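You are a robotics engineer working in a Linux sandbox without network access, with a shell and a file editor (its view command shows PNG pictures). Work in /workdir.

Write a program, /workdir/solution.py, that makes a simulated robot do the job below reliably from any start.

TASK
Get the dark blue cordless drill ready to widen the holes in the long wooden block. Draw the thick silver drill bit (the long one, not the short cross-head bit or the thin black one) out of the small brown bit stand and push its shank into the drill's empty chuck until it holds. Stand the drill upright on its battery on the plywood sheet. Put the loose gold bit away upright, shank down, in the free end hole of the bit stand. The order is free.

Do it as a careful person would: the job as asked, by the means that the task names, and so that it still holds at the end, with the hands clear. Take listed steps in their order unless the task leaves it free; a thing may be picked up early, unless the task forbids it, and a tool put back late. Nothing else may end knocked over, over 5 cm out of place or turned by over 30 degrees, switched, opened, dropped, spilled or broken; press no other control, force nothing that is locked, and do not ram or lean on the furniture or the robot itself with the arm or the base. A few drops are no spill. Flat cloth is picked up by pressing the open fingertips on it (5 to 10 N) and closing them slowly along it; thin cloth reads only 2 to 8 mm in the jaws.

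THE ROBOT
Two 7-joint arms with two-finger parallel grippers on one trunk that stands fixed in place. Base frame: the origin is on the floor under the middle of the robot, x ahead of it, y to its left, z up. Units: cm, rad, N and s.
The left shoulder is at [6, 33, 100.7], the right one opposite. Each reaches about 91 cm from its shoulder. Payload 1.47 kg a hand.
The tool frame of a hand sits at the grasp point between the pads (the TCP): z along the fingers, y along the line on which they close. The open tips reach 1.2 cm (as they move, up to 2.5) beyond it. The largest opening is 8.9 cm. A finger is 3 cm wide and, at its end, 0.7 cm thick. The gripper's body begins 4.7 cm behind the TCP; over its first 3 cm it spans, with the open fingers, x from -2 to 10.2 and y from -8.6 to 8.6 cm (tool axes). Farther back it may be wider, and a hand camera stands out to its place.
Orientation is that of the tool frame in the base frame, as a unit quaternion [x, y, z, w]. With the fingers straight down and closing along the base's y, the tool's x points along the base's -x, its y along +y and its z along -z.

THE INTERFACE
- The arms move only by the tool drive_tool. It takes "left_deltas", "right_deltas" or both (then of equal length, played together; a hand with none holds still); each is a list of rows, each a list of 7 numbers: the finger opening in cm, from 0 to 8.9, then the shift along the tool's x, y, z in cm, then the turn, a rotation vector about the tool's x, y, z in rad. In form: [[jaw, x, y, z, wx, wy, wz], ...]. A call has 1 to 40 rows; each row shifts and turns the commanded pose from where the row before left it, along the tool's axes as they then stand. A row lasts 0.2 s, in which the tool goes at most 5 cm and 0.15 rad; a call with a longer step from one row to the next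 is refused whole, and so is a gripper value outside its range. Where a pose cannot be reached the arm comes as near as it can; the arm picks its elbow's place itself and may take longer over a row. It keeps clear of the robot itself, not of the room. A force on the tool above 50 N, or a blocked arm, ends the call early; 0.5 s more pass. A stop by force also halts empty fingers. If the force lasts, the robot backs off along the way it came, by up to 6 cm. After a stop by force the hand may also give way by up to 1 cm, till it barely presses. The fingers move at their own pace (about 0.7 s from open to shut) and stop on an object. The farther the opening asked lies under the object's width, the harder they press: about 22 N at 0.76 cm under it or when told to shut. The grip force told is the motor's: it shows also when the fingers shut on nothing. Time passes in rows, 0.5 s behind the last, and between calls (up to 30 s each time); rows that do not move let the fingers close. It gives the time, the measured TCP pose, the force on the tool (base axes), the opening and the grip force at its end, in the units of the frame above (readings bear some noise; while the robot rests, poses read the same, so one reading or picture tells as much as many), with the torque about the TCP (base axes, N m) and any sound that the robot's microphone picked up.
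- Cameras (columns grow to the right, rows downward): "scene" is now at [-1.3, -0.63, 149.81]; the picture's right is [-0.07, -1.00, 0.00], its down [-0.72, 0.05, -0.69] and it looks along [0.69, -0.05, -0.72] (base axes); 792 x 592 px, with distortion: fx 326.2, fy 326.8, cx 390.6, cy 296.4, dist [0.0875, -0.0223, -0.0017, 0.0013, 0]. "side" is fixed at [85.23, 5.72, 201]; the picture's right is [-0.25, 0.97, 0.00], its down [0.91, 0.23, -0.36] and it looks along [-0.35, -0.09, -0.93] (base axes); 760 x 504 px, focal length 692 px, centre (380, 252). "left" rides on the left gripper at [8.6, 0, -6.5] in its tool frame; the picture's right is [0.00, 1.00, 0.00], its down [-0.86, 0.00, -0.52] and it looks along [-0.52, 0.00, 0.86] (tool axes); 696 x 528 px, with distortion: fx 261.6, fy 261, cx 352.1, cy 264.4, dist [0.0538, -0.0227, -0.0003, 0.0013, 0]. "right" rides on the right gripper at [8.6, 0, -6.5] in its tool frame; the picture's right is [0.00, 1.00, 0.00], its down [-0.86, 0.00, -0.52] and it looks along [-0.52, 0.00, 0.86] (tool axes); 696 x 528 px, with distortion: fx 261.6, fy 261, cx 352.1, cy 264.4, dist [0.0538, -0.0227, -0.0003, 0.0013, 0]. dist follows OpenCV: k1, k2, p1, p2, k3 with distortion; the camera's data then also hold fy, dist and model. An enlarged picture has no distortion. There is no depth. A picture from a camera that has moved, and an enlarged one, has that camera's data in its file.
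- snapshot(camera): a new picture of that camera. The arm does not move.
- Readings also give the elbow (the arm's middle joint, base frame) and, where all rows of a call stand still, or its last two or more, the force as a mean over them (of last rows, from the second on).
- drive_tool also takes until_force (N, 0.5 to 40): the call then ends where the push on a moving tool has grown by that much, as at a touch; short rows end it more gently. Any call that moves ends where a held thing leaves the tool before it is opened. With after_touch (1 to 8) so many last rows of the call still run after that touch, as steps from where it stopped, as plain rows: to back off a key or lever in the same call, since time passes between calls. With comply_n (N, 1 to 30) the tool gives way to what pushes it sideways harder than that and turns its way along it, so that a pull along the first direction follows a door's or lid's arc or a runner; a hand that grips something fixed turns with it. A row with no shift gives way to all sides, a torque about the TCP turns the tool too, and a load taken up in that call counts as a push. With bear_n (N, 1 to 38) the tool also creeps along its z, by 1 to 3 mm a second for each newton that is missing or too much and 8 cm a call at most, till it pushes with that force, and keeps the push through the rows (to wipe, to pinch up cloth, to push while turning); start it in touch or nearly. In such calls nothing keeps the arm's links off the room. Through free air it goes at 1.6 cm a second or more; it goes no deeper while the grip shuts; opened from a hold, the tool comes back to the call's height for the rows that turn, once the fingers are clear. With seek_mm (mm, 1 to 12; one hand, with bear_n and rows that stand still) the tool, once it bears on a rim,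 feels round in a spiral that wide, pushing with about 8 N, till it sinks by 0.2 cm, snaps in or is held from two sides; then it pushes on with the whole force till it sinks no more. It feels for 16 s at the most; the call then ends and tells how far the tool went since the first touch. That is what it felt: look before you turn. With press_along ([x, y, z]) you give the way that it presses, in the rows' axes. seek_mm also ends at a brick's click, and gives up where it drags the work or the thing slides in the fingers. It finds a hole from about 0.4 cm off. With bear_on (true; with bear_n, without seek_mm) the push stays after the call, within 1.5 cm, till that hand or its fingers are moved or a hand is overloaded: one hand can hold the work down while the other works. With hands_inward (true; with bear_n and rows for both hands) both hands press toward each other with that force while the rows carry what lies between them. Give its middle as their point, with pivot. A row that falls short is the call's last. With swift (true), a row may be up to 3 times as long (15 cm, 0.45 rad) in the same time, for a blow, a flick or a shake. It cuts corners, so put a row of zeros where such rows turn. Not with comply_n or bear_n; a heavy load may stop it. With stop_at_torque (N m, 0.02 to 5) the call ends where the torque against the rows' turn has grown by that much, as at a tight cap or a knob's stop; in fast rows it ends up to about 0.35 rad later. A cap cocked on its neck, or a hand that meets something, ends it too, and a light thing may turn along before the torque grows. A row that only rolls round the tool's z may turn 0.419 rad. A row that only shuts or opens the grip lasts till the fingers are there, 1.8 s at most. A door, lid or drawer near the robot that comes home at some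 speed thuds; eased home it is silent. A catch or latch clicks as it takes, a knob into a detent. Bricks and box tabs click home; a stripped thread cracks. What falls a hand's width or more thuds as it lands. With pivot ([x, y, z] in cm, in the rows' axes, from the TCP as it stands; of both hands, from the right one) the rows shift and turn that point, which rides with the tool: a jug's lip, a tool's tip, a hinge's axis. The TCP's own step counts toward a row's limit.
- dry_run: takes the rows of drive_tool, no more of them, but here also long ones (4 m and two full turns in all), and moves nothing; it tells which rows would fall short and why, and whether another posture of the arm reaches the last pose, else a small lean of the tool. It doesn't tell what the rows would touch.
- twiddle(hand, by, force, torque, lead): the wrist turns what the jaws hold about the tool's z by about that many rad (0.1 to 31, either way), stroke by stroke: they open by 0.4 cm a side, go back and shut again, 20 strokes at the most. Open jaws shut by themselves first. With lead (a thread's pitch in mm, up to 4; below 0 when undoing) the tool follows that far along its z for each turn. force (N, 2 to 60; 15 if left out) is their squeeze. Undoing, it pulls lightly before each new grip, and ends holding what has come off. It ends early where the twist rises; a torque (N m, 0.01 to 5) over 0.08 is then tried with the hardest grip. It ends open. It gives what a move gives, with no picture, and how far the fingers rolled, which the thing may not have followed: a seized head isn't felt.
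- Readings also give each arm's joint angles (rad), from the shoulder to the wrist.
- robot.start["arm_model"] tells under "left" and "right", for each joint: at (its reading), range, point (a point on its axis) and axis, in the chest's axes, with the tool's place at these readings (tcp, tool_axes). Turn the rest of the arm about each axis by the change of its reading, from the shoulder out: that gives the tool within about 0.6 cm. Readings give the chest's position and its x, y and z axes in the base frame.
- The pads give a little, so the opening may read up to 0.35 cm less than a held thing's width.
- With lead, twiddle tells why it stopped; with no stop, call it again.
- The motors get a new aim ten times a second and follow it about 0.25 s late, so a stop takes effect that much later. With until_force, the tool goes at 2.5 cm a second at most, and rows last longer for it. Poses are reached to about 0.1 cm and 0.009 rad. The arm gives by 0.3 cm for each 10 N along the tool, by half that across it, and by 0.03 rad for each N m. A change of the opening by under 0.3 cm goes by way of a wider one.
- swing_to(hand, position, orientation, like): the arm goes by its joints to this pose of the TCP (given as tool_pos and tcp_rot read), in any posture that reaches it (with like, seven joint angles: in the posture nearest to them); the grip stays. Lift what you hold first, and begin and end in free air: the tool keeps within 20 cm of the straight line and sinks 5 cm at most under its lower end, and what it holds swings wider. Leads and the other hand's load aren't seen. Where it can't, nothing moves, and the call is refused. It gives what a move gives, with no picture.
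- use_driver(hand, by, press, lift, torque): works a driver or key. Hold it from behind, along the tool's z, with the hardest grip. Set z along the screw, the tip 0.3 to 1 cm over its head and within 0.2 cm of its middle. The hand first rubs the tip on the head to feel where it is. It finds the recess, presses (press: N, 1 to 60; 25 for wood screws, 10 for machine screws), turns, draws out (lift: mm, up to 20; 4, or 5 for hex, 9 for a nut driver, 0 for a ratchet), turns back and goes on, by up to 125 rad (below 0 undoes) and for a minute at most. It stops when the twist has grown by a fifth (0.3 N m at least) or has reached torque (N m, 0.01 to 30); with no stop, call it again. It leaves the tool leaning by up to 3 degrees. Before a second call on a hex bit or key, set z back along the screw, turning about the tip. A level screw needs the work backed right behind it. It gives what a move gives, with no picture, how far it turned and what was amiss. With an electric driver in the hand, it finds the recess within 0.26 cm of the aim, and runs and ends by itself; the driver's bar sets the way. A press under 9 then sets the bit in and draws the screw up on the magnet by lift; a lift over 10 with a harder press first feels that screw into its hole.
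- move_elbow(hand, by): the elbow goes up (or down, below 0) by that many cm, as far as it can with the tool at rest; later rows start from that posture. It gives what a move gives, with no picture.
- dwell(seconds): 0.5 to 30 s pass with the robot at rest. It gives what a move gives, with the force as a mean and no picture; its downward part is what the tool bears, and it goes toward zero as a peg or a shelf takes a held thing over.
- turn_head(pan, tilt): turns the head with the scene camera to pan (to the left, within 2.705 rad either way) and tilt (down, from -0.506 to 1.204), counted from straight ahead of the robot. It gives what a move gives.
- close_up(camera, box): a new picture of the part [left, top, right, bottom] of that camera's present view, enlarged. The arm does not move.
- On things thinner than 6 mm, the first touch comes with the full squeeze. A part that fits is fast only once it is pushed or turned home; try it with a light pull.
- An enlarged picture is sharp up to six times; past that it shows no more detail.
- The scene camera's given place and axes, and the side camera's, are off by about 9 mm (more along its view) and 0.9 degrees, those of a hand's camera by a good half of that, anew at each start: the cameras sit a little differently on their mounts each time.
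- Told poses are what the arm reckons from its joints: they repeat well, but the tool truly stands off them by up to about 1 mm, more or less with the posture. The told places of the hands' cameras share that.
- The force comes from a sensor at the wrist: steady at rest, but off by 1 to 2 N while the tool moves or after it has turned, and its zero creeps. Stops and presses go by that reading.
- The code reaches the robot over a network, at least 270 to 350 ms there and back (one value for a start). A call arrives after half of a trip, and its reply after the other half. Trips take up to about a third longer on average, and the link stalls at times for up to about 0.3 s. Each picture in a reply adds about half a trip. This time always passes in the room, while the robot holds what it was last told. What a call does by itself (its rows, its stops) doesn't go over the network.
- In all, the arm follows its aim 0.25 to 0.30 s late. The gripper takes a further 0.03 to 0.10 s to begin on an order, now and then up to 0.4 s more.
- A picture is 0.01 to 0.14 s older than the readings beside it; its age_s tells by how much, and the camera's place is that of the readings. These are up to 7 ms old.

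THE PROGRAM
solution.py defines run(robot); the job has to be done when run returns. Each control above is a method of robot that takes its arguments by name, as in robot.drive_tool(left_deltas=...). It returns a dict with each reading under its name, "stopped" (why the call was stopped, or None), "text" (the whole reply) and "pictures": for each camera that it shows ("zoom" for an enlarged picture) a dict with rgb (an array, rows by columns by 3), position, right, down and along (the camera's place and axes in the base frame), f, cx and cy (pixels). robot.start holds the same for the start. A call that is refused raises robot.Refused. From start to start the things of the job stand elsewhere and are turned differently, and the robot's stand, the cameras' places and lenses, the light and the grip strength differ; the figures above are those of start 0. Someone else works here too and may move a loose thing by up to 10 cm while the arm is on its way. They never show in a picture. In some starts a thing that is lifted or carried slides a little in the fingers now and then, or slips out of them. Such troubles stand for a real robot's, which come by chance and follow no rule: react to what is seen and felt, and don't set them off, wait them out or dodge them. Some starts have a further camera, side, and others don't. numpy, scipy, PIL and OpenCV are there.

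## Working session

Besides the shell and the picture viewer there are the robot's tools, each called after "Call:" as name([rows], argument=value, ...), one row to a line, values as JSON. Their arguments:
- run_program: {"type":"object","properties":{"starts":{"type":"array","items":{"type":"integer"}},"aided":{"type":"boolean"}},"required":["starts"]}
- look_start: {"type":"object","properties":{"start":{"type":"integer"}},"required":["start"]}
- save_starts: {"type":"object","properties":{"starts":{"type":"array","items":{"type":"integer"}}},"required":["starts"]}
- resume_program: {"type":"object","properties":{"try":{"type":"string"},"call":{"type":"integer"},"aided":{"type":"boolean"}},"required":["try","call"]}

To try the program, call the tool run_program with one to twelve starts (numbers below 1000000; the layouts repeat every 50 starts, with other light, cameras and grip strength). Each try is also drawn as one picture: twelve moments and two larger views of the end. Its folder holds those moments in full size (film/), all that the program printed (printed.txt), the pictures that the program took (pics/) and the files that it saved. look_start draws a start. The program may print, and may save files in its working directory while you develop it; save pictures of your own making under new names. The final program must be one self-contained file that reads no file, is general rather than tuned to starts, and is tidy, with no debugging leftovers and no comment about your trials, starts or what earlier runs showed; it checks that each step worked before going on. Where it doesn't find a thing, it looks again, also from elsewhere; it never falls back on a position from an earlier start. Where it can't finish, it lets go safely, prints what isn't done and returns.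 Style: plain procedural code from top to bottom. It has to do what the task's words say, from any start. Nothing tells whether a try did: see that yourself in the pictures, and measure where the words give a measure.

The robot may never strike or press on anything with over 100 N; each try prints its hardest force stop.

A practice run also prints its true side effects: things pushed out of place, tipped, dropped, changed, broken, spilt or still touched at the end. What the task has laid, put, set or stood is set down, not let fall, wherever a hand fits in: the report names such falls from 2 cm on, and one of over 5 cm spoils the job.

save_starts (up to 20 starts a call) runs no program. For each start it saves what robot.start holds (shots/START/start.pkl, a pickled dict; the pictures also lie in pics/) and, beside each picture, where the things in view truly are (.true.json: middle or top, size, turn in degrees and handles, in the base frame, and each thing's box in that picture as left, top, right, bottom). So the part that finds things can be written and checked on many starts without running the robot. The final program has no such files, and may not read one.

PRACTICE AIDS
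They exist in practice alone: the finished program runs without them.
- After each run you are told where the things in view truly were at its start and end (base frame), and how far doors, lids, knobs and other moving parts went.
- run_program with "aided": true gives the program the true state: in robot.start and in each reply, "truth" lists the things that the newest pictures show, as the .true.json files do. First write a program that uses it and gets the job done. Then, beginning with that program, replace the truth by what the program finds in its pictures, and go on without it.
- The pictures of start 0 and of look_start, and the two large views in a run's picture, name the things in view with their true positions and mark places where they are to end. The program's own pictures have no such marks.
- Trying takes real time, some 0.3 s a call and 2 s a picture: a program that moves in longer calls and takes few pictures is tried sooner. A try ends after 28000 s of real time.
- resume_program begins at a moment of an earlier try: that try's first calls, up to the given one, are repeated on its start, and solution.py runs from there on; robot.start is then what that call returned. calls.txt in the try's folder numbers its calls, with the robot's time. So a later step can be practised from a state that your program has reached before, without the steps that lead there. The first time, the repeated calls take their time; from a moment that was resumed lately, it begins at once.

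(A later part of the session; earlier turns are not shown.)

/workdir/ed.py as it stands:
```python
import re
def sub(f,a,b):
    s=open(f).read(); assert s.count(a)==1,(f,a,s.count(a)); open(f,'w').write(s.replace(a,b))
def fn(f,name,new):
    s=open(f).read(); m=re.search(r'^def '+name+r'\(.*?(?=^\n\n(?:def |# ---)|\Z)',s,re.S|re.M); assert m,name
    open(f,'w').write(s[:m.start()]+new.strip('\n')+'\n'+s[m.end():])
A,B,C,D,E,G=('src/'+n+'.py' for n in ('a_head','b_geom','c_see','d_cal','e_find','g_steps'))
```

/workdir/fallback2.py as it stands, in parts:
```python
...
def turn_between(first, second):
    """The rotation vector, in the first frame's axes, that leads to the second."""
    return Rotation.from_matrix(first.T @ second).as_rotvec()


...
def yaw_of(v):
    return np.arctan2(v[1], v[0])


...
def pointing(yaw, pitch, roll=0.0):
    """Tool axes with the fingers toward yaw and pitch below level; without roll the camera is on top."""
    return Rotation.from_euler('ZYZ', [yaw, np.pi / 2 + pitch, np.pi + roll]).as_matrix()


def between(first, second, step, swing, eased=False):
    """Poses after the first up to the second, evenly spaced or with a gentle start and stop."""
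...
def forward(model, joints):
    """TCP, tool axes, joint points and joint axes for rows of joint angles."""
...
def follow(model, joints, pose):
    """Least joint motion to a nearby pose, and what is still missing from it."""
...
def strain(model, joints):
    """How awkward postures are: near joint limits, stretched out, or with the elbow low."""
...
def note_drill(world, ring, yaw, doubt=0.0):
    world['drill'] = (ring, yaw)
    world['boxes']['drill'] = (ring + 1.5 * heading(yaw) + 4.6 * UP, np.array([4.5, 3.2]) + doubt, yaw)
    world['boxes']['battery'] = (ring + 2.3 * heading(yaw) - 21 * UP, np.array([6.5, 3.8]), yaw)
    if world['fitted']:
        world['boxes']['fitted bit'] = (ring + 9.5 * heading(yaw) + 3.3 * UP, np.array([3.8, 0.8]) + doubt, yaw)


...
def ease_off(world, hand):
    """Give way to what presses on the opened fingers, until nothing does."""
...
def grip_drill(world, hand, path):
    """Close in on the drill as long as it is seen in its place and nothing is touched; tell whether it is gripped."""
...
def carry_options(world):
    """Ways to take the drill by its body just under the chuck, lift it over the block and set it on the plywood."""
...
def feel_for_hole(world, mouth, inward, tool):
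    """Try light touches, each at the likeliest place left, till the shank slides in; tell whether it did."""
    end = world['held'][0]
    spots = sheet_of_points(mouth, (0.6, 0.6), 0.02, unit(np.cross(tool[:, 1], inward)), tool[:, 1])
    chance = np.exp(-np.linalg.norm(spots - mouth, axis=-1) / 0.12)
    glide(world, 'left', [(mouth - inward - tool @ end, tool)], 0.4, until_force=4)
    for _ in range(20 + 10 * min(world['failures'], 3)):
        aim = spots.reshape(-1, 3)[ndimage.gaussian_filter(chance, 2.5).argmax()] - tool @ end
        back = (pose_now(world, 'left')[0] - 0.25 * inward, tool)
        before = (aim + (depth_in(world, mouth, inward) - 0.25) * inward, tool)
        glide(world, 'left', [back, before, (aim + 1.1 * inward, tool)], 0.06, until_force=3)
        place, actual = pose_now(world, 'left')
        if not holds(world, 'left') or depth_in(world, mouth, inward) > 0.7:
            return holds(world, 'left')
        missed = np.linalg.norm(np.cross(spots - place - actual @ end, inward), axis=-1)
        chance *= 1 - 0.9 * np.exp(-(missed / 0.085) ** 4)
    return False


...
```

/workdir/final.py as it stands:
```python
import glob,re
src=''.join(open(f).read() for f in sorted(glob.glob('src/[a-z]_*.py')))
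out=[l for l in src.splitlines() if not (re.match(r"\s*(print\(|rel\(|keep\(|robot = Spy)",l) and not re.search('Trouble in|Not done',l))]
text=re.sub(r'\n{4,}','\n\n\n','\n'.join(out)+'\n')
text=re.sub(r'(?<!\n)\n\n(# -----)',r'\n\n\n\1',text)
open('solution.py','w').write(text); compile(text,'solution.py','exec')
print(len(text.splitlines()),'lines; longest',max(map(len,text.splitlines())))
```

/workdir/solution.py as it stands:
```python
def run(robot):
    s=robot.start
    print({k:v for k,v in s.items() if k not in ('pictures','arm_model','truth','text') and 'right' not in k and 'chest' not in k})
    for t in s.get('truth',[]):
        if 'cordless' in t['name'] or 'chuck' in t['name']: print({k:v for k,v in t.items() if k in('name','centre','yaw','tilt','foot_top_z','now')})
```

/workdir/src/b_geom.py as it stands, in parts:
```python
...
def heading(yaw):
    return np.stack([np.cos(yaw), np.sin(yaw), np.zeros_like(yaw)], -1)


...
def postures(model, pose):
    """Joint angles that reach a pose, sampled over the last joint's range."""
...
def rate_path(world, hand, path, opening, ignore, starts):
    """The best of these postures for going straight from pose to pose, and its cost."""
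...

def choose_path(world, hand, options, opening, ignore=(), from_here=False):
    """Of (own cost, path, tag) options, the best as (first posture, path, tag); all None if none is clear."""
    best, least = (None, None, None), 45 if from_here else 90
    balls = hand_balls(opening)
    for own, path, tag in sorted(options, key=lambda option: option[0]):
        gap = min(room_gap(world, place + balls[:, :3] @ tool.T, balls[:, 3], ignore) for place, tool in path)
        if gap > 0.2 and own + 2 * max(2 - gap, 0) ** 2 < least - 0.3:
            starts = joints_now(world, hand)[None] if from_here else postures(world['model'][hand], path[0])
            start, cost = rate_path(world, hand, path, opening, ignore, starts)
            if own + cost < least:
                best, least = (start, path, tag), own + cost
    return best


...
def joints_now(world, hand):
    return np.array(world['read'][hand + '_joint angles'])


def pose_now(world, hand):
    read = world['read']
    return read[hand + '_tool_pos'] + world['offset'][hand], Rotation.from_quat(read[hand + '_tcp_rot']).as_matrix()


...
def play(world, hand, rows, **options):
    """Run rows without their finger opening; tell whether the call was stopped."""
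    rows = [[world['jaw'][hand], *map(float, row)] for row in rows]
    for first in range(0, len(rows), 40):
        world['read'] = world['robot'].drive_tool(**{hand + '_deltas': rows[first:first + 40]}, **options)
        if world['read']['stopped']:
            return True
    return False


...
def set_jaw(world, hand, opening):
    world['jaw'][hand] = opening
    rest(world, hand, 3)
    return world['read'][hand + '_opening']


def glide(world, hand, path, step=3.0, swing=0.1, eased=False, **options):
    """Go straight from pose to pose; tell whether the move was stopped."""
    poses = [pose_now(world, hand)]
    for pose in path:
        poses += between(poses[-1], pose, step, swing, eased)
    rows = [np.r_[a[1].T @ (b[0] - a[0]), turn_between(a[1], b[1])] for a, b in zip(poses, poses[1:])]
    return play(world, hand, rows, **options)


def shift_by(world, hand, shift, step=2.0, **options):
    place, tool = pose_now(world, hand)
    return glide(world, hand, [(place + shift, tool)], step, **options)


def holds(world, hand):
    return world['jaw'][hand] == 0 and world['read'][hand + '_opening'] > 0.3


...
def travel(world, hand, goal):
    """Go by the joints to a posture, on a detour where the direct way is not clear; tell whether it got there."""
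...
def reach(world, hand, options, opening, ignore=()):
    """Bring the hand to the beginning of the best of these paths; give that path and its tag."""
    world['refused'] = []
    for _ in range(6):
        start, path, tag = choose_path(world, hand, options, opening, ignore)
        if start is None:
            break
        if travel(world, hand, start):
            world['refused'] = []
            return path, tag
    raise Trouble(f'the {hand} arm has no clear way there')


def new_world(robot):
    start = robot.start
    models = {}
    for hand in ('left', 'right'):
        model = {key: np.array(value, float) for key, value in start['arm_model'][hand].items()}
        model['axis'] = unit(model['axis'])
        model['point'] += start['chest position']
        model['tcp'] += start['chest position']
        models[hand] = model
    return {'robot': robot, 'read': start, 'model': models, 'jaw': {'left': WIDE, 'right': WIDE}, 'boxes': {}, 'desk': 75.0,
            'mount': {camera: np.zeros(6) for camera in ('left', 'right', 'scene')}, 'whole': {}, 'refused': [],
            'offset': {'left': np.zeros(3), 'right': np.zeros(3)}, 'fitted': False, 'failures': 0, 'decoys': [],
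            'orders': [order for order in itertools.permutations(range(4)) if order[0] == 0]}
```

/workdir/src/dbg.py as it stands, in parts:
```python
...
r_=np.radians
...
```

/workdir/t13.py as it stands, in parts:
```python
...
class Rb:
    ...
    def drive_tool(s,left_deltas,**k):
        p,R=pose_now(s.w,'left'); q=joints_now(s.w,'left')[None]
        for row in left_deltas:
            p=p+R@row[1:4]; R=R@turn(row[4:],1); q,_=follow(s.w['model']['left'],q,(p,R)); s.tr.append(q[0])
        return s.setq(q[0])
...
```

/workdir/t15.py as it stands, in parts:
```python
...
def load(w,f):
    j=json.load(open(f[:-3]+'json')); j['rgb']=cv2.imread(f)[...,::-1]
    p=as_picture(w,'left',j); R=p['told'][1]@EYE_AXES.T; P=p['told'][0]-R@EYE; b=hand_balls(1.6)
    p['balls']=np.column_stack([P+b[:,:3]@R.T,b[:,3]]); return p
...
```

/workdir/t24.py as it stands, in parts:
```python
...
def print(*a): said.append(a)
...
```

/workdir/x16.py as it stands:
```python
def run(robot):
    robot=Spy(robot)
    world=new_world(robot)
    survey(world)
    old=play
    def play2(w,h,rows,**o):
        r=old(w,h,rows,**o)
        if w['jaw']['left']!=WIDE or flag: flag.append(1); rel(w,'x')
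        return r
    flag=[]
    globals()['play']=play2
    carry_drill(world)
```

Call:
resume_program(try="043_start47", call=48, aided=true)

```text
start 47: the program ran to its end; ended at 97 s after 0 calls; force stops 0; side effects: drill is still touched; picture: runs/046_start47/film.png
truly, at the start (base frame, cm): drill chuck middle [60.0, 31.0, 106.2], turned to -0.0 degrees (shut 0.0, open 360.0); cordless angle drill middle [60.0, 33.1, 94.4], turned -90.0 degrees; plywood sheet top [57.0, -22.0, 76.2], turned 90.0 degrees; gold drill bit middle [49.8, 20.0, 75.3], turned 90.0 degrees; first bit stand hole top [43.1, 25.2, 76.0], turned -141.0 degrees; drill direction switch middle [60.5, 33.9, 96.2], slid to 0.5 (shut -0.5, open 0.5); drill trigger middle [60.0, 32.6, 92.9], slid to -0.0 (shut 0.0, open 0.7); bar clamp middle [37.4, 5.5, 68.1], turned 152.0 degrees; thick silver drill bit middle [48.6, 29.6, 80.7], turned -141.0 degrees; thin black drill bit middle [45.8, 27.4, 80.7], turned -141.0 degrees
truly, at the end (base frame, cm): drill chuck middle [53.7, -8.6, 120.8], turned to -0.0 degrees (shut 0.0, open 360.0); cordless angle drill middle [56.6, -8.2, 109.2], turned -163.0 degrees; plywood sheet top [57.0, -22.0, 76.2], turned 90.0 degrees; gold drill bit middle [49.8, 20.0, 75.3], turned 90.0 degrees; first bit stand hole top [43.1, 25.2, 76.0], turned -141.0 degrees; drill direction switch middle [57.3, -8.4, 111.1], slid to 0.5 (shut -0.5, open 0.5); drill trigger middle [56.3, -8.4, 107.7], slid to -0.0 (shut 0.0, open 0.7); two amp-hour battery pack middle [57.7, -8.6, 93.5], turned -163.0 degrees; wooden block middle [50.6, -4.2, 80.6], turned 90.0 degrees
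truly, parts that move: drill chuck turns from 0 (shut) to 360 (open) degrees: -0 at the start, -0 to -0 on the way, -0 at the end; drill direction switch slides from -5 (shut) to 5 (open) mm: 5 at the start, 5 to 5 on the way, 5 at the end; drill trigger slides from 0 (shut) to 7 (open) mm: -0 at the start, -0 to -0 on the way, -0 at the end; zoom key slides from 0 (shut) to 2 (open) mm: -0 at the start, -0 to -0 on the way, -0 at the end; accent key slides from 0 (shut) to 4 (open) mm: -0 at the start, -0 to -0 on the way, -0 at the end
{'stopped': None, 't': 96.5, 'left_tool_pos': [57.95, -7.81, 117.72], 'left_tcp_rot': [0.684, -0.452, 0.478, 0.316], 'left_contact_force': [-1.4, -0.8, -14.6], 'left_moment': [-0.02, 0.09, 0.07], 'left_opening': 5.53, 'left_finger_force': 25.9, 'left_joint angles': [2.983, -1.323, -0.916, 1.295, 1.573, -1.042, -3.063], 'left_elbow': [33.89, 33.2, 111.01], 'left hand out of reach, approached as far as the arm can': 'row 28 (row 28: joint 7 at its end (1 is at the shoulder); short by 1.7 cm and 0.052 rad)', "left joints allow a turn about the tool's z of": [0.0, -6.109], 'head pan, tilt': [0.052, 0.85]}
{'name': 'drill chuck', 'centre': [53.5, -8.7, 120.8], 'now': -0.0}
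{'name': 'cordless angle drill', 'centre': [56.4, -8.4, 109.2], 'yaw': -163.0, 'tilt': 5, 'foot_top_z': [94.9, 123.5]}
```

Call:
resume_program(try="043_start47", call=47, aided=true)

```text
start 47: the program ran to its end; ended at 90 s after 0 calls; force stops 0; side effects: drill is still touched; picture: runs/047_start47/film.png
truly, at the start (base frame, cm): drill chuck middle [60.0, 31.0, 106.2], turned to -0.0 degrees (shut 0.0, open 360.0); cordless angle drill middle [60.0, 33.1, 94.4], turned -90.0 degrees; plywood sheet top [57.0, -22.0, 76.2], turned 90.0 degrees; gold drill bit middle [49.8, 20.0, 75.3], turned 90.0 degrees; first bit stand hole top [43.1, 25.2, 76.0], turned -141.0 degrees; drill direction switch middle [60.5, 33.9, 96.2], slid to 0.5 (shut -0.5, open 0.5); drill trigger middle [60.0, 32.6, 92.9], slid to -0.0 (shut 0.0, open 0.7); bar clamp middle [37.4, 5.5, 68.1], turned 152.0 degrees; thick silver drill bit middle [48.6, 29.6, 80.7], turned -141.0 degrees; thin black drill bit middle [45.8, 27.4, 80.7], turned -141.0 degrees
truly, at the end (base frame, cm): drill chuck middle [60.0, 31.0, 120.6], turned to -0.0 degrees (shut 0.0, open 360.0); cordless angle drill middle [60.5, 33.7, 109.0], turned -89.0 degrees; plywood sheet top [57.0, -22.0, 76.2], turned 90.0 degrees; gold drill bit middle [49.8, 20.0, 75.3], turned 90.0 degrees; first bit stand hole top [43.1, 25.2, 76.0], turned -141.0 degrees; drill direction switch middle [60.9, 34.4, 110.9], slid to 0.5 (shut -0.5, open 0.5); drill trigger middle [60.6, 33.4, 107.5], slid to -0.0 (shut 0.0, open 0.7); two amp-hour battery pack middle [61.3, 34.4, 93.2], turned -89.0 degrees; thick silver drill bit middle [48.6, 29.6, 80.7], turned -141.0 degrees; cross-head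 driver bit middle [51.3, 31.8, 79.5], turned -141.0 degrees; thin black drill bit middle [45.8, 27.4, 80.7], turned -141.0 degrees; bit stand middle [47.2, 28.5, 76.7], turned -51.0 degrees
truly, parts that move: drill chuck turns from 0 (shut) to 360 (open) degrees: -0 at the start, -0 to -0 on the way, -0 at the end; drill direction switch slides from -5 (shut) to 5 (open) mm: 5 at the start, 5 to 5 on the way, 5 at the end; drill trigger slides from 0 (shut) to 7 (open) mm: -0 at the start, -0 to -0 on the way, -0 at the end; zoom key slides from 0 (shut) to 2 (open) mm: -0 at the start, -0 to -0 on the way, -0 at the end; accent key slides from 0 (shut) to 4 (open) mm: -0 at the start, -0 to -0 on the way, -0 at the end
{'stopped': None, 't': 89.9, 'left_tool_pos': [60.41, 35.46, 117.49], 'left_tcp_rot': [0.82, 0.051, 0.569, -0.034], 'left_contact_force': [0.7, 0.0, -15.0], 'left_moment': [0.05, 0.0, 0.0], 'left_opening': 5.56, 'left_finger_force': 26.1, 'left_joint angles': [0.71, -0.258, -0.405, 2.166, 1.552, -0.449, -1.487], 'left_elbow': [5.19, 36.4, 130.31], "left joints allow a turn about the tool's z of": [1.571, -4.538], 'head pan, tilt': [0.052, 0.85]}
{'name': 'drill chuck', 'centre': [60.0, 31.0, 120.7], 'now': -0.0}
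{'name': 'cordless angle drill', 'centre': [60.5, 33.7, 109.0], 'yaw': -89.0, 'tilt': 4, 'foot_top_z': [94.8, 123.2]}
```

Call:
resume_program(try="043_start47", call=39, aided=true)

```text
start 47: the program ran to its end; ended at 71 s after 0 calls; force stops 0; side effects: none; picture: runs/048_start47/film.png
truly, at the start (base frame, cm): drill chuck middle [60.0, 31.0, 106.2], turned to -0.0 degrees (shut 0.0, open 360.0); cordless angle drill middle [60.0, 33.1, 94.4], turned -90.0 degrees; plywood sheet top [57.0, -22.0, 76.2], turned 90.0 degrees; gold drill bit middle [49.8, 20.0, 75.3], turned 90.0 degrees; first bit stand hole top [43.1, 25.2, 76.0], turned -141.0 degrees; drill direction switch middle [60.5, 33.9, 96.2], slid to 0.5 (shut -0.5, open 0.5); drill trigger middle [60.0, 32.6, 92.9], slid to -0.0 (shut 0.0, open 0.7); bar clamp middle [37.4, 5.5, 68.1], turned 152.0 degrees; thick silver drill bit middle [48.6, 29.6, 80.7], turned -141.0 degrees; thin black drill bit middle [45.8, 27.4, 80.7], turned -141.0 degrees
truly, at the end (base frame, cm): drill chuck middle [60.0, 31.0, 106.2], turned to -0.0 degrees (shut 0.0, open 360.0); cordless angle drill middle [60.0, 33.1, 94.4], turned -90.0 degrees; plywood sheet top [57.0, -22.0, 76.2], turned 90.0 degrees; gold drill bit middle [49.8, 20.0, 75.3], turned 90.0 degrees; first bit stand hole top [43.1, 25.2, 76.0], turned -141.0 degrees; drill direction switch middle [60.5, 33.9, 96.2], slid to 0.5 (shut -0.5, open 0.5); drill trigger middle [60.0, 32.6, 92.9], slid to -0.0 (shut 0.0, open 0.7); thick silver drill bit middle [48.6, 29.6, 80.7], turned -141.0 degrees; cross-head driver bit middle [51.3, 31.8, 79.5], turned -141.0 degrees; thin black drill bit middle [45.8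, 27.4, 80.7], turned -141.0 degrees; two amp-hour battery pack middle [60.0, 32.8, 78.6], turned -90.0 degrees; bit stand middle [47.2, 28.5, 76.7], turned -51.0 degrees
truly, parts that move: drill chuck turns from 0 (shut) to 360 (open) degrees: -0 at the start, -0 to -0 on the way, -0 at the end; drill direction switch slides from -5 (shut) to 5 (open) mm: 5 at the start, 5 to 5 on the way, 5 at the end; drill trigger slides from 0 (shut) to 7 (open) mm: -0 at the start, -0 to -0 on the way, -0 at the end; zoom key slides from 0 (shut) to 2 (open) mm: -0 at the start, -0 to -0 on the way, -0 at the end
{'stopped': None, 't': 71.2, 'left_tool_pos': [52.88, 34.41, 115.28], 'left_tcp_rot': [0.817, 0.05, 0.573, -0.037], 'left_contact_force': [1.2, 1.4, 0.1], 'left_mean force': [1.15, 1.3, 0.16], 'left_moment': [-0.07, 0.07, -0.18], 'left_opening': 8.88, 'left_finger_force': 0.0, 'left_joint angles': [0.745, -0.501, -0.305, 2.471, 1.433, -0.618, -1.339], 'left_elbow': [0.01, 40.71, 128.8], "left joints allow a turn about the tool's z of": [1.745, -4.538], 'head pan, tilt': [0.052, 0.85]}
{'name': 'drill chuck', 'centre': [60.0, 31.0, 106.2], 'now': -0.0}
{'name': 'cordless angle drill', 'centre': [60.0, 33.1, 94.4], 'yaw': -90.0, 'tilt': 0, 'foot_top_z': [80.6, 108.1]}
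```

```bash
cd /workdir && grep -l "out of reach" runs/*/log.txt | head -20; grep -h "out of reach" runs/0[34]*/log.txt | cut -c1-330 | head; cat > x17.py <<'EOF'
def rows_of(poses): return [[0,*map(float,np.r_[a[1].T @ (b[0] - a[0]), turn_between(a[1], b[1])])] for a, b in zip(poses, poses[1:])]
def run(robot):
    s=robot.start
    here=(np.array(s['left_tool_pos']),Rotation.from_quat(s['left_tcp_rot']).as_matrix())
    tool=here[1]; grip=np.array([60.3,35.3,102.6]); last=pointing(r_(165+95),0.35)
    print(np.degrees(yaw_of(tool[:,2])),tool[:,2])
    path=[here,(here[0]-10*UP,tool),(grip,tool),(grip+15*UP,tool),(np.array([57,-21,117.8]),last),(np.array([57,-21,102.]),last),(np.array([57,-13,102.]),last)]
    for step,swing in((400,6),(10,0.3),(4,0.12)):
        poses=[here]
        for p in path[1:]: poses+=between(poses[-1],p,step,swing)
        r=robot.dry_run(left_deltas=rows_of(poses)); print(len(poses),{k:v for k,v in r.items() if k not in('truth',)})
EOF
cat src/[a-z]_*.py src/dbg.py x17.py > solution.py
```

```text
(no output)
```

Call:
resume_program(try="043_start47", call=39, aided=false)

```text
start 47: the program ran to its end; ended at 72 s after 3 calls; force stops 0; side effects: none; picture: runs/049_start47/film.png
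truly, at the start (base frame, cm): drill chuck middle [60.0, 31.0, 106.2], turned to -0.0 degrees (shut 0.0, open 360.0); cordless angle drill middle [60.0, 33.1, 94.4], turned -90.0 degrees; plywood sheet top [57.0, -22.0, 76.2], turned 90.0 degrees; gold drill bit middle [49.8, 20.0, 75.3], turned 90.0 degrees; first bit stand hole top [43.1, 25.2, 76.0], turned -141.0 degrees; drill direction switch middle [60.5, 33.9, 96.2], slid to 0.5 (shut -0.5, open 0.5); drill trigger middle [60.0, 32.6, 92.9], slid to -0.0 (shut 0.0, open 0.7); bar clamp middle [37.4, 5.5, 68.1], turned 152.0 degrees; thick silver drill bit middle [48.6, 29.6, 80.7], turned -141.0 degrees; thin black drill bit middle [45.8, 27.4, 80.7], turned -141.0 degrees
truly, at the end (base frame, cm): drill chuck middle [60.0, 31.0, 106.2], turned to -0.0 degrees (shut 0.0, open 360.0); cordless angle drill middle [60.0, 33.1, 94.4], turned -90.0 degrees; plywood sheet top [57.0, -22.0, 76.2], turned 90.0 degrees; gold drill bit middle [49.8, 20.0, 75.3], turned 90.0 degrees; first bit stand hole top [43.1, 25.2, 76.0], turned -141.0 degrees; drill direction switch middle [60.5, 33.9, 96.2], slid to 0.5 (shut -0.5, open 0.5); drill trigger middle [60.0, 32.6, 92.9], slid to -0.0 (shut 0.0, open 0.7); thick silver drill bit middle [48.6, 29.6, 80.7], turned -141.0 degrees; cross-head driver bit middle [51.3, 31.8, 79.5], turned -141.0 degrees; thin black drill bit middle [45.8, 27.4, 80.7], turned -141.0 degrees; two amp-hour battery pack middle [60.0, 32.8, 78.6], turned -90.0 degrees; bit stand middle [47.2, 28.5, 76.7], turned -51.0 degrees
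truly, parts that move: drill chuck turns from 0 (shut) to 360 (open) degrees: -0 at the start, -0 to -0 on the way, -0 at the end; drill direction switch slides from -5 (shut) to 5 (open) mm: 5 at the start, 5 to 5 on the way, 5 at the end; drill trigger slides from 0 (shut) to 7 (open) mm: -0 at the start, -0 to -0 on the way, -0 at the end
7.196703947104911 [ 0.93  0.12 -0.34]
7 {'stopped': None, 'text': 'every row is in reach', 'every row is in reach': '', 'pictures': {}}
16 {'stopped': None, 'text': 'every row is in reach', 'every row is in reach': '', 'pictures': {}}
33 {'stopped': None, 'text': 'every row is in reach', 'every row is in reach': '', 'pictures': {}}
```

```bash
cd /workdir && cat > x17.py <<'EOF'
def rows_of(poses): return [[0,*map(float,np.r_[a[1].T @ (b[0] - a[0]), turn_between(a[1], b[1])])] for a, b in zip(poses, poses[1:])]
def run(robot):
    s=robot.start
    here=(np.array(s['left_tool_pos']),Rotation.from_quat(s['left_tcp_rot']).as_matrix())
    for facing in (165,175):
      goal=(np.array([57,-21,117.8]),pointing(r_(facing+95),0.35))
      for step,swing,e in((400,6,0),(4,0.12,0),(1,0.1,1)):
        poses=[here]+between(here,goal,step,swing,e)
        r=robot.dry_run(left_deltas=rows_of(poses)); print(facing,len(poses),{k:v for k,v in r.items() if k not in('truth',)})
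    rows=rows_of(poses)
    for i in range(0,40,4):
        r=robot.drive_tool(left_deltas=rows[i:i+4]); print(r['left_tool_pos'],r['left_joint angles'],r['left_elbow'],[k for k in r if 'reach' in k])
        if any('reach' in k for k in r): break
    for by in (8,8,8):
        r=robot.move_elbow(hand='left',by=by); print(r['t'],r['left_tool_pos'],r['left_joint angles'],r['left_elbow'],[(k,v) for k,v in r.items() if k not in s and k!='truth'])
EOF
cat src/[a-z]_*.py src/dbg.py x17.py > solution.py
```

```text
(no output)
```

Call:
resume_program(try="043_start47", call=47, aided=false)

```text
start 47: the program ran to its end; ended at 109 s after 16 calls; force stops 0; side effects: drill is still touched; drill chuck is still touched; picture: runs/050_start47/film.png
truly, at the start (base frame, cm): drill chuck middle [60.0, 31.0, 106.2], turned to -0.0 degrees (shut 0.0, open 360.0); cordless angle drill middle [60.0, 33.1, 94.4], turned -90.0 degrees; plywood sheet top [57.0, -22.0, 76.2], turned 90.0 degrees; gold drill bit middle [49.8, 20.0, 75.3], turned 90.0 degrees; first bit stand hole top [43.1, 25.2, 76.0], turned -141.0 degrees; drill direction switch middle [60.5, 33.9, 96.2], slid to 0.5 (shut -0.5, open 0.5); drill trigger middle [60.0, 32.6, 92.9], slid to -0.0 (shut 0.0, open 0.7); bar clamp middle [37.4, 5.5, 68.1], turned 152.0 degrees; thick silver drill bit middle [48.6, 29.6, 80.7], turned -141.0 degrees; thin black drill bit middle [45.8, 27.4, 80.7], turned -141.0 degrees
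truly, at the end (base frame, cm): drill chuck middle [53.5, -8.9, 120.8], turned to -0.6 degrees (shut 0.0, open 360.0); cordless angle drill middle [56.4, -8.2, 109.1], turned -163.0 degrees; plywood sheet top [57.0, -22.0, 76.2], turned 90.0 degrees; gold drill bit middle [49.8, 20.0, 75.3], turned 90.0 degrees; first bit stand hole top [43.1, 25.2, 76.0], turned -141.0 degrees; drill direction switch middle [57.1, -8.5, 111.0], slid to 0.5 (shut -0.5, open 0.5); drill trigger middle [56.1, -8.3, 107.6], slid to -0.0 (shut 0.0, open 0.7); two amp-hour battery pack middle [57.5, -8.2, 93.4], turned -163.0 degrees; wooden block middle [50.6, -4.2, 80.6], turned 90.0 degrees
truly, parts that move: drill chuck turns from 0 (shut) to 360 (open) degrees: -0 at the start, -0.6 to 0.1 on the way, -0.6 at the end; drill direction switch slides from -5 (shut) to 5 (open) mm: 5 at the start, 5 to 5 on the way, 5 at the end; drill trigger slides from 0 (shut) to 7 (open) mm: -0 at the start, -0 to -0 on the way, -0 at the end
w 1: joint 7 at its end (1 is at the shoulder); short by 13.4 cm and 0.401 rad; another posture of the arm reaches the last pose)', 'left hand would fall short': 'row 1 (row 1: joint 7 at its end (1 is at the shoulder); short by 13.4 cm and 0.401 rad; another posture of the arm reaches the last pose)', 'pictures': {}}
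175 16 {'stopped': None, 'text': 'left hand would fall short: row 12, 13, 14, 15 (row 12: joint 7 at its end (1 is at the shoulder); short by 2.1 cm and 0.07 rad; another posture of the arm reaches the last pose)', 'left hand would fall short': 'row 12, 13, 14, 15 (row 12: joint 7 at its end (1 is at the shoulder); short by 2.1 cm and 0.07 rad; another posture of the arm reaches the last pose)', 'pictures': {}}
175 41 {'stopped': None, 'text': 'left hand would fall short: row 28, 29, 30, 31, 32, 33, 34, 35, 36, 37, 38 (row 28: joint 7 at its end (1 is at the shoulder); short by 1.7 cm and 0.052 rad; another posture of the arm reaches the last pose)', 'left hand would fall short': 'row 28, 29, 30, 31, 32, 33, 34, 35, 36, 37, 38 (row 28: joint 7 at its end (1 is at the shoulder); short by 1.7 cm and 0.052 rad; another posture of the arm reaches the last pose)', 'pictures': {}}
[60.28, 34.06, 117.47] [0.717, -0.269, -0.389, 2.182, 1.536, -0.436, -1.484] [4.99, 36.48, 130.19] []
[60.06, 30.08, 117.58] [0.738, -0.293, -0.363, 2.185, 1.578, -0.365, -1.553] [4.51, 36.91, 130.2] []
[59.68, 23.87, 117.51] [0.812, -0.305, -0.37, 2.166, 1.681, -0.258, -1.702] [4.49, 37.28, 130.12] []
[59.24, 15.97, 117.52] [1.431, -0.38, -0.81, 2.059, 1.843, -0.288, -2.051] [8.72, 40.99, 129.21] []
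[58.81, 7.27, 117.59] [2.065, -0.627, -1.155, 1.885, 1.883, -0.429, -2.396] [17.62, 44.31, 125.69] []
[58.26, -1.42, 117.65] [2.525, -0.922, -1.232, 1.607, 1.911, -0.632, -2.786] [27.09, 41.9, 119.79] []
[57.78, -7.86, 117.68] [2.974, -1.312, -0.93, 1.3, 1.592, -1.028, -3.065] [33.89, 33.39, 111.2] ['left hand out of reach, approached as far as the arm can']
106.2 [57.88, -7.82, 117.7] [2.974, -1.311, -0.932, 1.297, 1.592, -1.028, -3.067] [33.8, 33.4, 111.21] [('left hand out of reach, approached as far as the arm can', 'row 1')]
107.3 [57.87, -7.82, 117.71] [2.974, -1.311, -0.932, 1.297, 1.592, -1.028, -3.067] [33.8, 33.4, 111.21] [('left hand out of reach, approached as far as the arm can', 'row 1')]
108.4 [57.88, -7.82, 117.71] [2.974, -1.311, -0.932, 1.297, 1.592, -1.028, -3.067] [33.8, 33.4, 111.21] [('left hand out of reach, approached as far as the arm can', 'row 1')]
```

```bash
cd /workdir && cat runs/050_start47/printed.txt | cut -c1-200 | head -4; grep -c "fingers missed" runs/04[01]_*/log.txt | grep -v ":0"; cat > e19.py <<'EOF'
exec(open('ed.py').read())
sub(B,"""            starts = joints_now(world, hand)[None] if from_here else postures(world['model'][hand], path[0])
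            start, cost = rate_path(world, hand, path, opening, ignore, starts)
            if own + cost < least:
""","""            starts = joints_now(world, hand)[None] if from_here else open_postures(world, hand, path[0])
            start, cost = rate_path(world, hand, path, opening, ignore, starts)
            if own + cost < least and not (from_here and falls_short(world, hand, path)):
""")
sub(B,"def choose_path(","""def open_postures(world, hand, pose):
    \"\"\"The postures that reach a pose, but for those near one from which the arm could not go on.\"\"\"
    joints = postures(world['model'][hand], pose)
    for dead_end in world['dead ends']:
        joints = joints[np.linalg.norm(joints - dead_end, axis=1) > 0.6]
    return joints


def rows_between(poses):
    return [np.r_[a[1].T @ (b[0] - a[0]), turn_between(a[1], b[1])] for a, b in zip(poses, poses[1:])]


def falls_short(world, hand, path):
    \"\"\"Whether the arm, picking its elbow's place itself, would fail to go straight through these poses from where it is.\"\"\"
    rows = [[world['jaw'][hand], *map(float, row)] for row in rows_between([pose_now(world, hand)] + path)]
    return 'fall short' in world['robot'].dry_run(**{hand + '_deltas': rows})['text']


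def choose_path(""")
sub(B,"""    rows = [np.r_[a[1].T @ (b[0] - a[0]), turn_between(a[1], b[1])] for a, b in zip(poses, poses[1:])]
    return play(world, hand, rows, **options)
""","""    return play(world, hand, rows_between(poses), **options)
""")
sub(B,'''tell whether the call was stopped."""''','''tell whether the call was stopped or fell short."""''')
sub(B,"""        if world['read']['stopped']:
            return True
""","""        if world['read']['stopped'] or 'out of reach' in world['read']['text']:
            return True
""")
sub(B,"""        if travel(world, hand, start):
            world['refused'] = []
            return path, tag
""","""        if travel(world, hand, start):
            if len(path) == 1 or not falls_short(world, hand, path):
                world['refused'] = []
                return path, tag
            print('dead end', start)
            world['dead ends'].append(start)
""")
sub(B,"    for _ in range(6):\n        start, path, tag","    for _ in range(8):\n        start, path, tag")
sub(B,"'failures': 0, 'decoys': [],\n","'failures': 0, 'decoys': [],\n            'dead ends': [],")
sub(B,"'dead ends': [],            'orders'","'dead ends': [], 'orders'")
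sub(G,'''tell whether it did."""
    for failures in range(tries):
''','''tell whether it did."""
    world['dead ends'] = []
    for failures in range(tries):
''')
fn(G,'carry_drill','''
def set_drill_down(world):
    """Lower the held drill till it stands and open the fingers without brushing it."""
    shift_by(world, 'left', (world['desk'] + RING_HEIGHT - 3 - pose_now(world, 'left')[0][2]) * UP, 0.2, until_force=6)
    shift_by(world, 'left', -0.4 * UP, 0.15)
    for opening, drop in ((6.8, 1.3), (WIDE, 0)):
        set_jaw(world, 'left', opening)
        shift_by(world, 'left', -drop * UP, 0.3)
        ease_off(world, 'left')


def carry_drill(world):
    """Lift the drill over to the plywood and set it down; if it does not get there, set it back where it stood."""
    ring = world['drill'][0]
    note_drill(world, *world['drill'], doubt=10)
    path, slant = reach(world, 'left', carry_options(world), WIDE, ['drill'])
    print('carry', slant, path[6][0])
    posture = joints_now(world, 'left')
    if not grip_drill(world, 'left', path[:4]):
        return
    rel(world, 'grip')
    for goal, step in ((4, 2), (5, 1), (5, 1), (4, 1)):
        if holds(world, 'left') and not glide(world, 'left', [path[goal]], step, eased=True) and goal == 5:
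            glide(world, 'left', [path[6]], 2, eased=True)
            break
    else:
        world['dead ends'].append(posture)
    rel(world, 'carry')
    if holds(world, 'left'):
        set_drill_down(world)
    set_jaw(world, 'left', WIDE)
    place, tool = pose_now(world, 'left')
    note_drill(world, np.r_[place[:2], ring[2] + PLYWOOD_THICK], yaw_of(tool[:, 2]) - np.radians(slant))
    shift_by(world, 'left', -8 * heading(yaw_of(tool[:, 2])))
    shift_by(world, 'left', (path[4][0][2] - place[2]) * UP)
    rel(world, 'free')
''')
EOF
python3 e19.py && grep -n -B2 -A8 "'dead ends': " src/b_geom.py
```

```text
165 2 {'stopped': None, 'text': 'left hand would fall short: row 1 (row 1: joint 7 at its end (1 is at the shoulder); short by 17.8 cm and 0.593 rad; another posture of the arm reaches the last pose)'
165 17 {'stopped': None, 'text': 'left hand would fall short: row 12, 13, 14, 15, 16 (row 12: joint 7 at its end (1 is at the shoulder); short by 3.4 cm and 0.105 rad; another posture of the arm reach
165 41 {'stopped': None, 'text': 'left hand would fall short: row 25, 26, 27, 28, 29, 30, 31, 32, 33, 34, 35, 36, 37, 38 (row 25: joint 7 at its end (1 is at the shoulder); short by 0.4 cm and 0.017 r
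175 2 {'stopped': None, 'text': 'left hand would fall short: row 1 (row 1: joint 7 at its end (1 is at the shoulder); short by 13.4 cm and 0.401 rad; another posture of the arm reaches the last pose)'
runs/040_start39/log.txt:1
runs/040_start67/log.txt:1
runs/040_start77/log.txt:1
runs/041_start50/log.txt:1
runs/041_start57/log.txt:1
runs/041_start74/log.txt:1
343-            'mount': {camera: np.zeros(6) for camera in ('left', 'right', 'scene')}, 'whole': {}, 'refused': [],
344-            'offset': {'left': np.zeros(3), 'right': np.zeros(3)}, 'fitted': False, 'failures': 0, 'decoys': [],
345:            'dead ends': [], 'orders': [order for order in itertools.permutations(range(4)) if order[0] == 0]}
346-
347-
```

```bash
cd /workdir && python3 final.py && cat > t25.py <<'EOF'
import pickle,glob
exec(open('solution.py').read())
np.set_printoptions(precision=2,suppress=True,linewidth=170)
w,_=pickle.load(open(glob.glob('runs/041_start50/k01*')[0],'rb'))
m=w['model']['left']
q=np.array([[0.71, -0.258, -0.405, 2.166, 1.552, -0.449, -1.487]])
P,R=forward(m,q)[:2]; here=(P[0],R[0]); goal=(np.array([57,-21,117.8]),pointing(np.radians(175+95),0.35))
for i,p in enumerate(between(here,goal,3,0.12)):
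    q,miss=follow(m,q,p)
    if i%2==0: print(p[0],q[0],miss)
S=postures(m,here); S=S[np.argsort(strain(m,S))[:40]]; S=S[np.lexsort((S[:,6],np.sign(S[:,5]),np.sign(S[:,1])))]
q=S; lo=np.full((len(S),2),9.); worst=strain(m,S)
for p in between(here,goal,3,0.12):
    q,miss=follow(m,q,p); lo=np.minimum(lo,abs(q[:,[1,5]])); worst=np.maximum(worst,strain(m,q))
for a,b,c,d in zip(S,q,lo,worst): print(a,b,c,round(d,1))
print(m['range'].T)
EOF
python3 t25.py; for f in runs/04[01]_*/log.txt; do grep "glide<carry_drill" $f | head -2 | sed -E 's/.* q (\[[^]]*\]).*/\1/' | tr '\n' ' '; echo; done
```

```text
1352 lines; longest 130
[ 60.2   32.55 117.55] [ 0.73 -0.28 -0.39  2.18  1.56 -0.41 -1.51] [0.]
[ 59.84  26.6  117.58] [ 0.78 -0.31 -0.37  2.19  1.6  -0.31 -1.61] [0.]
[ 59.49  20.65 117.61] [ 0.96 -0.32 -0.47  2.15  1.7  -0.23 -1.77] [0.01]
[ 59.13  14.7  117.63] [ 1.58 -0.44 -0.9   2.06  1.77 -0.33 -2.03] [0.02]
[ 58.78   8.75 117.66] [ 1.98 -0.59 -1.12  1.92  1.86 -0.42 -2.33] [0.]
[ 58.42   2.8  117.69] [ 2.31 -0.78 -1.21  1.76  1.9  -0.53 -2.59] [0.]
[ 58.07  -3.15 117.72] [ 2.61 -0.97 -1.23  1.53  1.94 -0.68 -2.89] [0.]
[ 57.71  -9.1  117.74] [ 2.93 -1.13 -1.19  1.17  1.98 -0.85 -3.24] [0.]
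[ 57.36 -15.05 117.77] [ 3.33 -1.21 -1.04  0.63  1.94 -1.07 -3.64] [0.05]
[ 57.  -21.  117.8] [ 2.94 -1.71 -0.77  1.89  1.75 -1.   -3.08] [0.3]
[-0.22 -0.24  0.39  2.11  1.9  -0.25 -1.72] [ 2.94 -1.71 -0.77  1.89  1.75 -1.   -3.08] [0.25 0.21] 150.5
[-0.19 -0.24  0.36  2.12  1.85 -0.25 -1.67] [ 0.81  0.49 -0.28  1.27  1.39  1.02 -1.55] [0.03 0.03] 0.0
[-0.14 -0.24  0.32  2.13  1.79 -0.26 -1.62] [ 0.65  0.48 -0.05  1.27  1.29  0.95 -1.54] [0.03 0.03] 0.0
[-0.05 -0.24  0.26  2.15  1.73 -0.28 -1.57] [ 0.56  0.48  0.08  1.27  1.23  0.91 -1.53] [0.03 0.01] 0.0
[ 0.12 -0.23  0.11  2.16  1.66 -0.32 -1.51] [ 0.57  0.48  0.07  1.27  1.23  0.92 -1.53] [0.03 0.01] 0.0
[-0.37 -0.35  0.41  2.42  0.52 -0.18 -0.33] [ 2.98 -0.87 -1.8   1.36  0.1   0.56 -1.03] [0.34 0.01] 106.7
[-0.37 -0.35  0.4   2.42  0.46 -0.18 -0.28] [ 2.98 -0.89 -1.78  1.36  0.05  0.55 -1.01] [0.34 0.01] 106.6
[-0.37 -0.35  0.39  2.43  0.41 -0.18 -0.23] [ 2.97 -0.91 -1.76  1.36  0.01  0.55 -0.98] [0.34 0.01] 106.4
[-0.37 -0.35  0.38  2.43  0.35 -0.18 -0.18] [ 2.97 -0.93 -1.74  1.36 -0.03  0.55 -0.96] [0.34 0.01] 106.3
[-0.38 -0.35  0.37  2.44  0.29 -0.18 -0.13] [ 2.97 -0.95 -1.72  1.36 -0.08  0.56 -0.93] [0.35 0.01] 106.2
[-0.38 -0.35  0.37  2.44  0.23 -0.18 -0.08] [ 2.96 -0.96 -1.7   1.36 -0.12  0.56 -0.91] [0.35 0.01] 106.1
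[-0.38 -0.35  0.36  2.44  0.17 -0.18 -0.03] [ 2.96 -0.98 -1.69  1.36 -0.16  0.56 -0.88] [0.35 0.01] 106.0
[-0.39 -0.36  0.35  2.45  0.11 -0.18  0.03] [ 2.96 -1.   -1.67  1.35 -0.2   0.56 -0.86] [0.35 0.01] 106.0
[-0.39 -0.36  0.34  2.45  0.05 -0.18  0.08] [ 2.96 -1.02 -1.65  1.35 -0.24  0.57 -0.84] [0.35 0.01] 105.9
[-0.4  -0.36  0.33  2.45 -0.   -0.18  0.13] [ 2.96 -1.03 -1.63  1.35 -0.28  0.57 -0.82] [0.35 0.01] 105.9
[-0.4  -0.36  0.32  2.45 -0.06 -0.18  0.18] [ 2.96 -1.05 -1.62  1.35 -0.31  0.58 -0.8 ] [0.34 0.01] 105.9
[-0.41 -0.36  0.32  2.45 -0.12 -0.18  0.23] [ 2.95 -1.07 -1.6   1.35 -0.35  0.58 -0.78] [0.34 0.01] 105.8
[-0.41 -0.36  0.31  2.44 -0.18 -0.18  0.28] [ 2.96 -1.08 -1.58  1.35 -0.39  0.59 -0.76] [0.34 0.  ] 105.8
[-0.41 -0.36  0.3   2.44 -0.24 -0.18  0.33] [ 2.96 -1.1  -1.57  1.34 -0.42  0.59 -0.74] [0.34 0.  ] 105.8
[-0.42 -0.36  0.3   2.44 -0.3  -0.18  0.38] [ 2.96 -1.12 -1.55  1.34 -0.45  0.6  -0.72] [0.34 0.  ] 105.8
[-0.42 -0.36  0.29  2.43 -0.36 -0.18  0.44] [ 2.96 -1.13 -1.54  1.34 -0.49  0.61 -0.71] [0.34 0.01] 105.8
[-0.43 -0.36  0.28  2.43 -0.41 -0.18  0.49] [ 2.96 -1.15 -1.52  1.34 -0.52  0.61 -0.69] [0.34 0.01] 105.9
[-0.43 -0.36  0.27  2.42 -0.47 -0.18  0.54] [ 2.96 -1.16 -1.51  1.33 -0.54  0.62 -0.68] [0.33 0.02] 105.9
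[-0.44 -0.35  0.27  2.42 -0.53 -0.18  0.59] [ 2.96 -1.17 -1.5   1.33 -0.57  0.63 -0.66] [0.33 0.02] 105.9
[-0.44 -0.35  0.26  2.41 -0.59 -0.18  0.64] [ 2.96 -1.18 -1.48  1.33 -0.6   0.63 -0.65] [0.33 0.02] 105.9
[-0.45 -0.35  0.26  2.4  -0.64 -0.18  0.69] [ 2.96 -1.2  -1.47  1.33 -0.62  0.64 -0.64] [0.33 0.02] 105.9
[-0.45 -0.35  0.25  2.39 -0.7  -0.17  0.74] [ 2.97 -1.21 -1.46  1.32 -0.64  0.65 -0.63] [0.32 0.01] 106.0
[-0.45 -0.35  0.24  2.39 -0.76 -0.17  0.8 ] [ 2.97 -1.22 -1.45  1.32 -0.66  0.65 -0.62] [0.32 0.01] 106.0
[-0.45 -0.35  0.24  2.38 -0.81 -0.17  0.85] [ 2.97 -1.23 -1.44  1.32 -0.68  0.66 -0.61] [0.32 0.  ] 106.0
[-0.45 -0.34  0.23  2.37 -0.87 -0.17  0.9 ] [ 2.97 -1.24 -1.43  1.32 -0.7   0.67 -0.6 ] [0.32 0.  ] 106.1
[-0.45 -0.34  0.22  2.36 -0.93 -0.17  0.95] [ 2.97 -1.24 -1.42  1.32 -0.71  0.67 -0.6 ] [0.32 0.01] 106.1
[-0.45 -0.34  0.22  2.35 -0.98 -0.17  1.  ] [ 2.97 -1.25 -1.42  1.32 -0.73  0.68 -0.59] [0.31 0.02] 106.1
[-0.45 -0.33  0.21  2.34 -1.04 -0.17  1.05] [ 2.98 -1.26 -1.41  1.32 -0.74  0.68 -0.58] [0.31 0.02] 106.2
[-0.45 -0.33  0.2   2.32 -1.09 -0.16  1.1 ] [ 2.98 -1.26 -1.4   1.31 -0.75  0.68 -0.58] [0.31 0.02] 106.2
[-0.44 -0.33  0.19  2.31 -1.15 -0.16  1.15] [ 2.98 -1.27 -1.4   1.31 -0.76  0.69 -0.57] [0.3  0.01] 106.2
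[-0.43 -0.32  0.17  2.3  -1.2  -0.16  1.21] [ 2.98 -1.28 -1.39  1.31 -0.78  0.69 -0.57] [0.3 0. ] 106.3
[-0.41 -0.32  0.15  2.29 -1.26 -0.15  1.26] [ 2.98 -1.29 -1.38  1.31 -0.8   0.7  -0.56] [0.29 0.02] 106.3
[-0.38 -0.32  0.13  2.28 -1.32 -0.14  1.31] [ 0.78  0.47 -0.38  1.57 -1.58 -1.08  1.26] [0.02 0.17] 1.2
[-0.33 -0.31  0.08  2.26 -1.38 -0.13  1.36] [ 0.75  0.35 -0.29  1.8  -1.62 -1.02  1.15] [0.02 0.17] 1.1
[-0.23 -0.31  0.    2.25 -1.45 -0.1   1.41] [ 0.73  0.3  -0.24  1.9  -1.64 -1.    1.1 ] [0.02 0.15] 1.1
[[-3.05 -2.02 -3.05 -0.05 -3.05 -1.66 -3.05]
 [ 3.05  2.06  3.05  3.16  3.05  3.11  3.05]]
[-0.5  0.1  0.9  2.2  1.  -0.7 -0.8] [ 0.2  1.1  1.3  1.2 -0.2  0.2 -0.8] 
[-0.3 -0.   0.6  2.3  0.7 -0.6 -0.5] [-0.   0.9  1.1  1.5 -0.7 -0.  -0.1] 
[-0.7  0.2  0.9  2.1  0.6 -0.6 -0.6] [-0.   1.   1.3  1.4 -0.2  0.2 -0.8] 
[-0.9  0.1  1.   2.2  0.3 -0.5 -0.4] [-0.3  1.2  1.6  1.6 -0.8  0.2 -0.4] 
[-0.7 -0.   1.   2.2  0.8 -0.6 -0.6] [ 0.1  1.1  1.3  1.2 -0.4  0.2 -0.6] 
[-0.6  0.2  1.   2.   0.9 -0.6 -0.9] [-0.1  1.1  1.5  1.3 -0.2  0.4 -1. ] 
[-0.5  0.1  1.   2.2  1.  -0.7 -0.8] [ 0.2  1.1  1.3  1.2 -0.3  0.2 -0.7] 
[-0.4 -0.1  0.6  2.3  0.5 -0.5 -0.3] [ 0.   0.9  1.1  1.4 -0.7 -0.  -0.1] 
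[-0.8 -0.   1.1  2.3  0.8 -0.6 -0.5] [ 0.2  1.1  1.3  1.2 -0.4  0.2 -0.6] 
[-0.4 -0.1  0.8  2.3  1.2 -0.7 -0.8] [ 0.   0.9  1.1  1.5 -0.4 -0.1 -0.3] 
[-0.8  0.2  0.9  2.1  0.6 -0.6 -0.6] [-0.3  1.1  1.5  1.6 -0.6  0.2 -0.6] 
[ 0.1 -0.1 -0.   2.3  0.4 -0.5 -0.3] [ 0.6  0.7 -0.1  1.1 -1.6 -0.9  1.5] 
[-0.7  0.   1.1  2.2  0.8 -0.6 -0.6] [ 0.1  1.1  1.3  1.2 -0.4  0.2 -0.7] 
[-0.1 -0.1  0.5  2.4  1.1 -0.7 -0.7] [-0.   1.   1.2  1.4 -1.   0.   0.1] 
[ 0.1 -0.1  0.   2.4  0.4 -0.5 -0.3] [ 0.6  0.7 -0.1  1.1 -1.6 -0.9  1.5] 
[-0.3 -0.1  0.5  2.3  0.4 -0.5 -0.3] [-0.   0.9  1.2  1.5 -0.9 -0.   0. ] 
[-0.6  0.2  0.9  2.1  0.6 -0.6 -0.6] [-0.1  1.1  1.4  1.4 -0.4  0.2 -0.6] 
[ 0.1 -0.1 -0.1  2.4  0.1 -0.5 -0.1] [ 0.6  0.7 -0.1  1.1 -1.6 -0.9  1.5] 
[-1.  -0.5  0.9  2.2  2.4  0.2 -2. ] [ 0.   0.7  0.9  1.2  0.9  0.9 -1.6] 
[-0.5  0.3  1.   2.   0.9 -0.7 -0.9] [ 0.2  1.1  1.3  1.  -0.   0.5 -1. ] 
[-0.2  0.2  0.6  2.   1.  -0.7 -0.9] [ 0.2  1.1  1.3  1.2 -0.3  0.2 -0.7] 
[ 0.3 -0.1  0.2  2.4  1.  -0.7 -0.7] [ 0.2  0.9  1.   1.3 -0.6 -0.  -0.2] 
```

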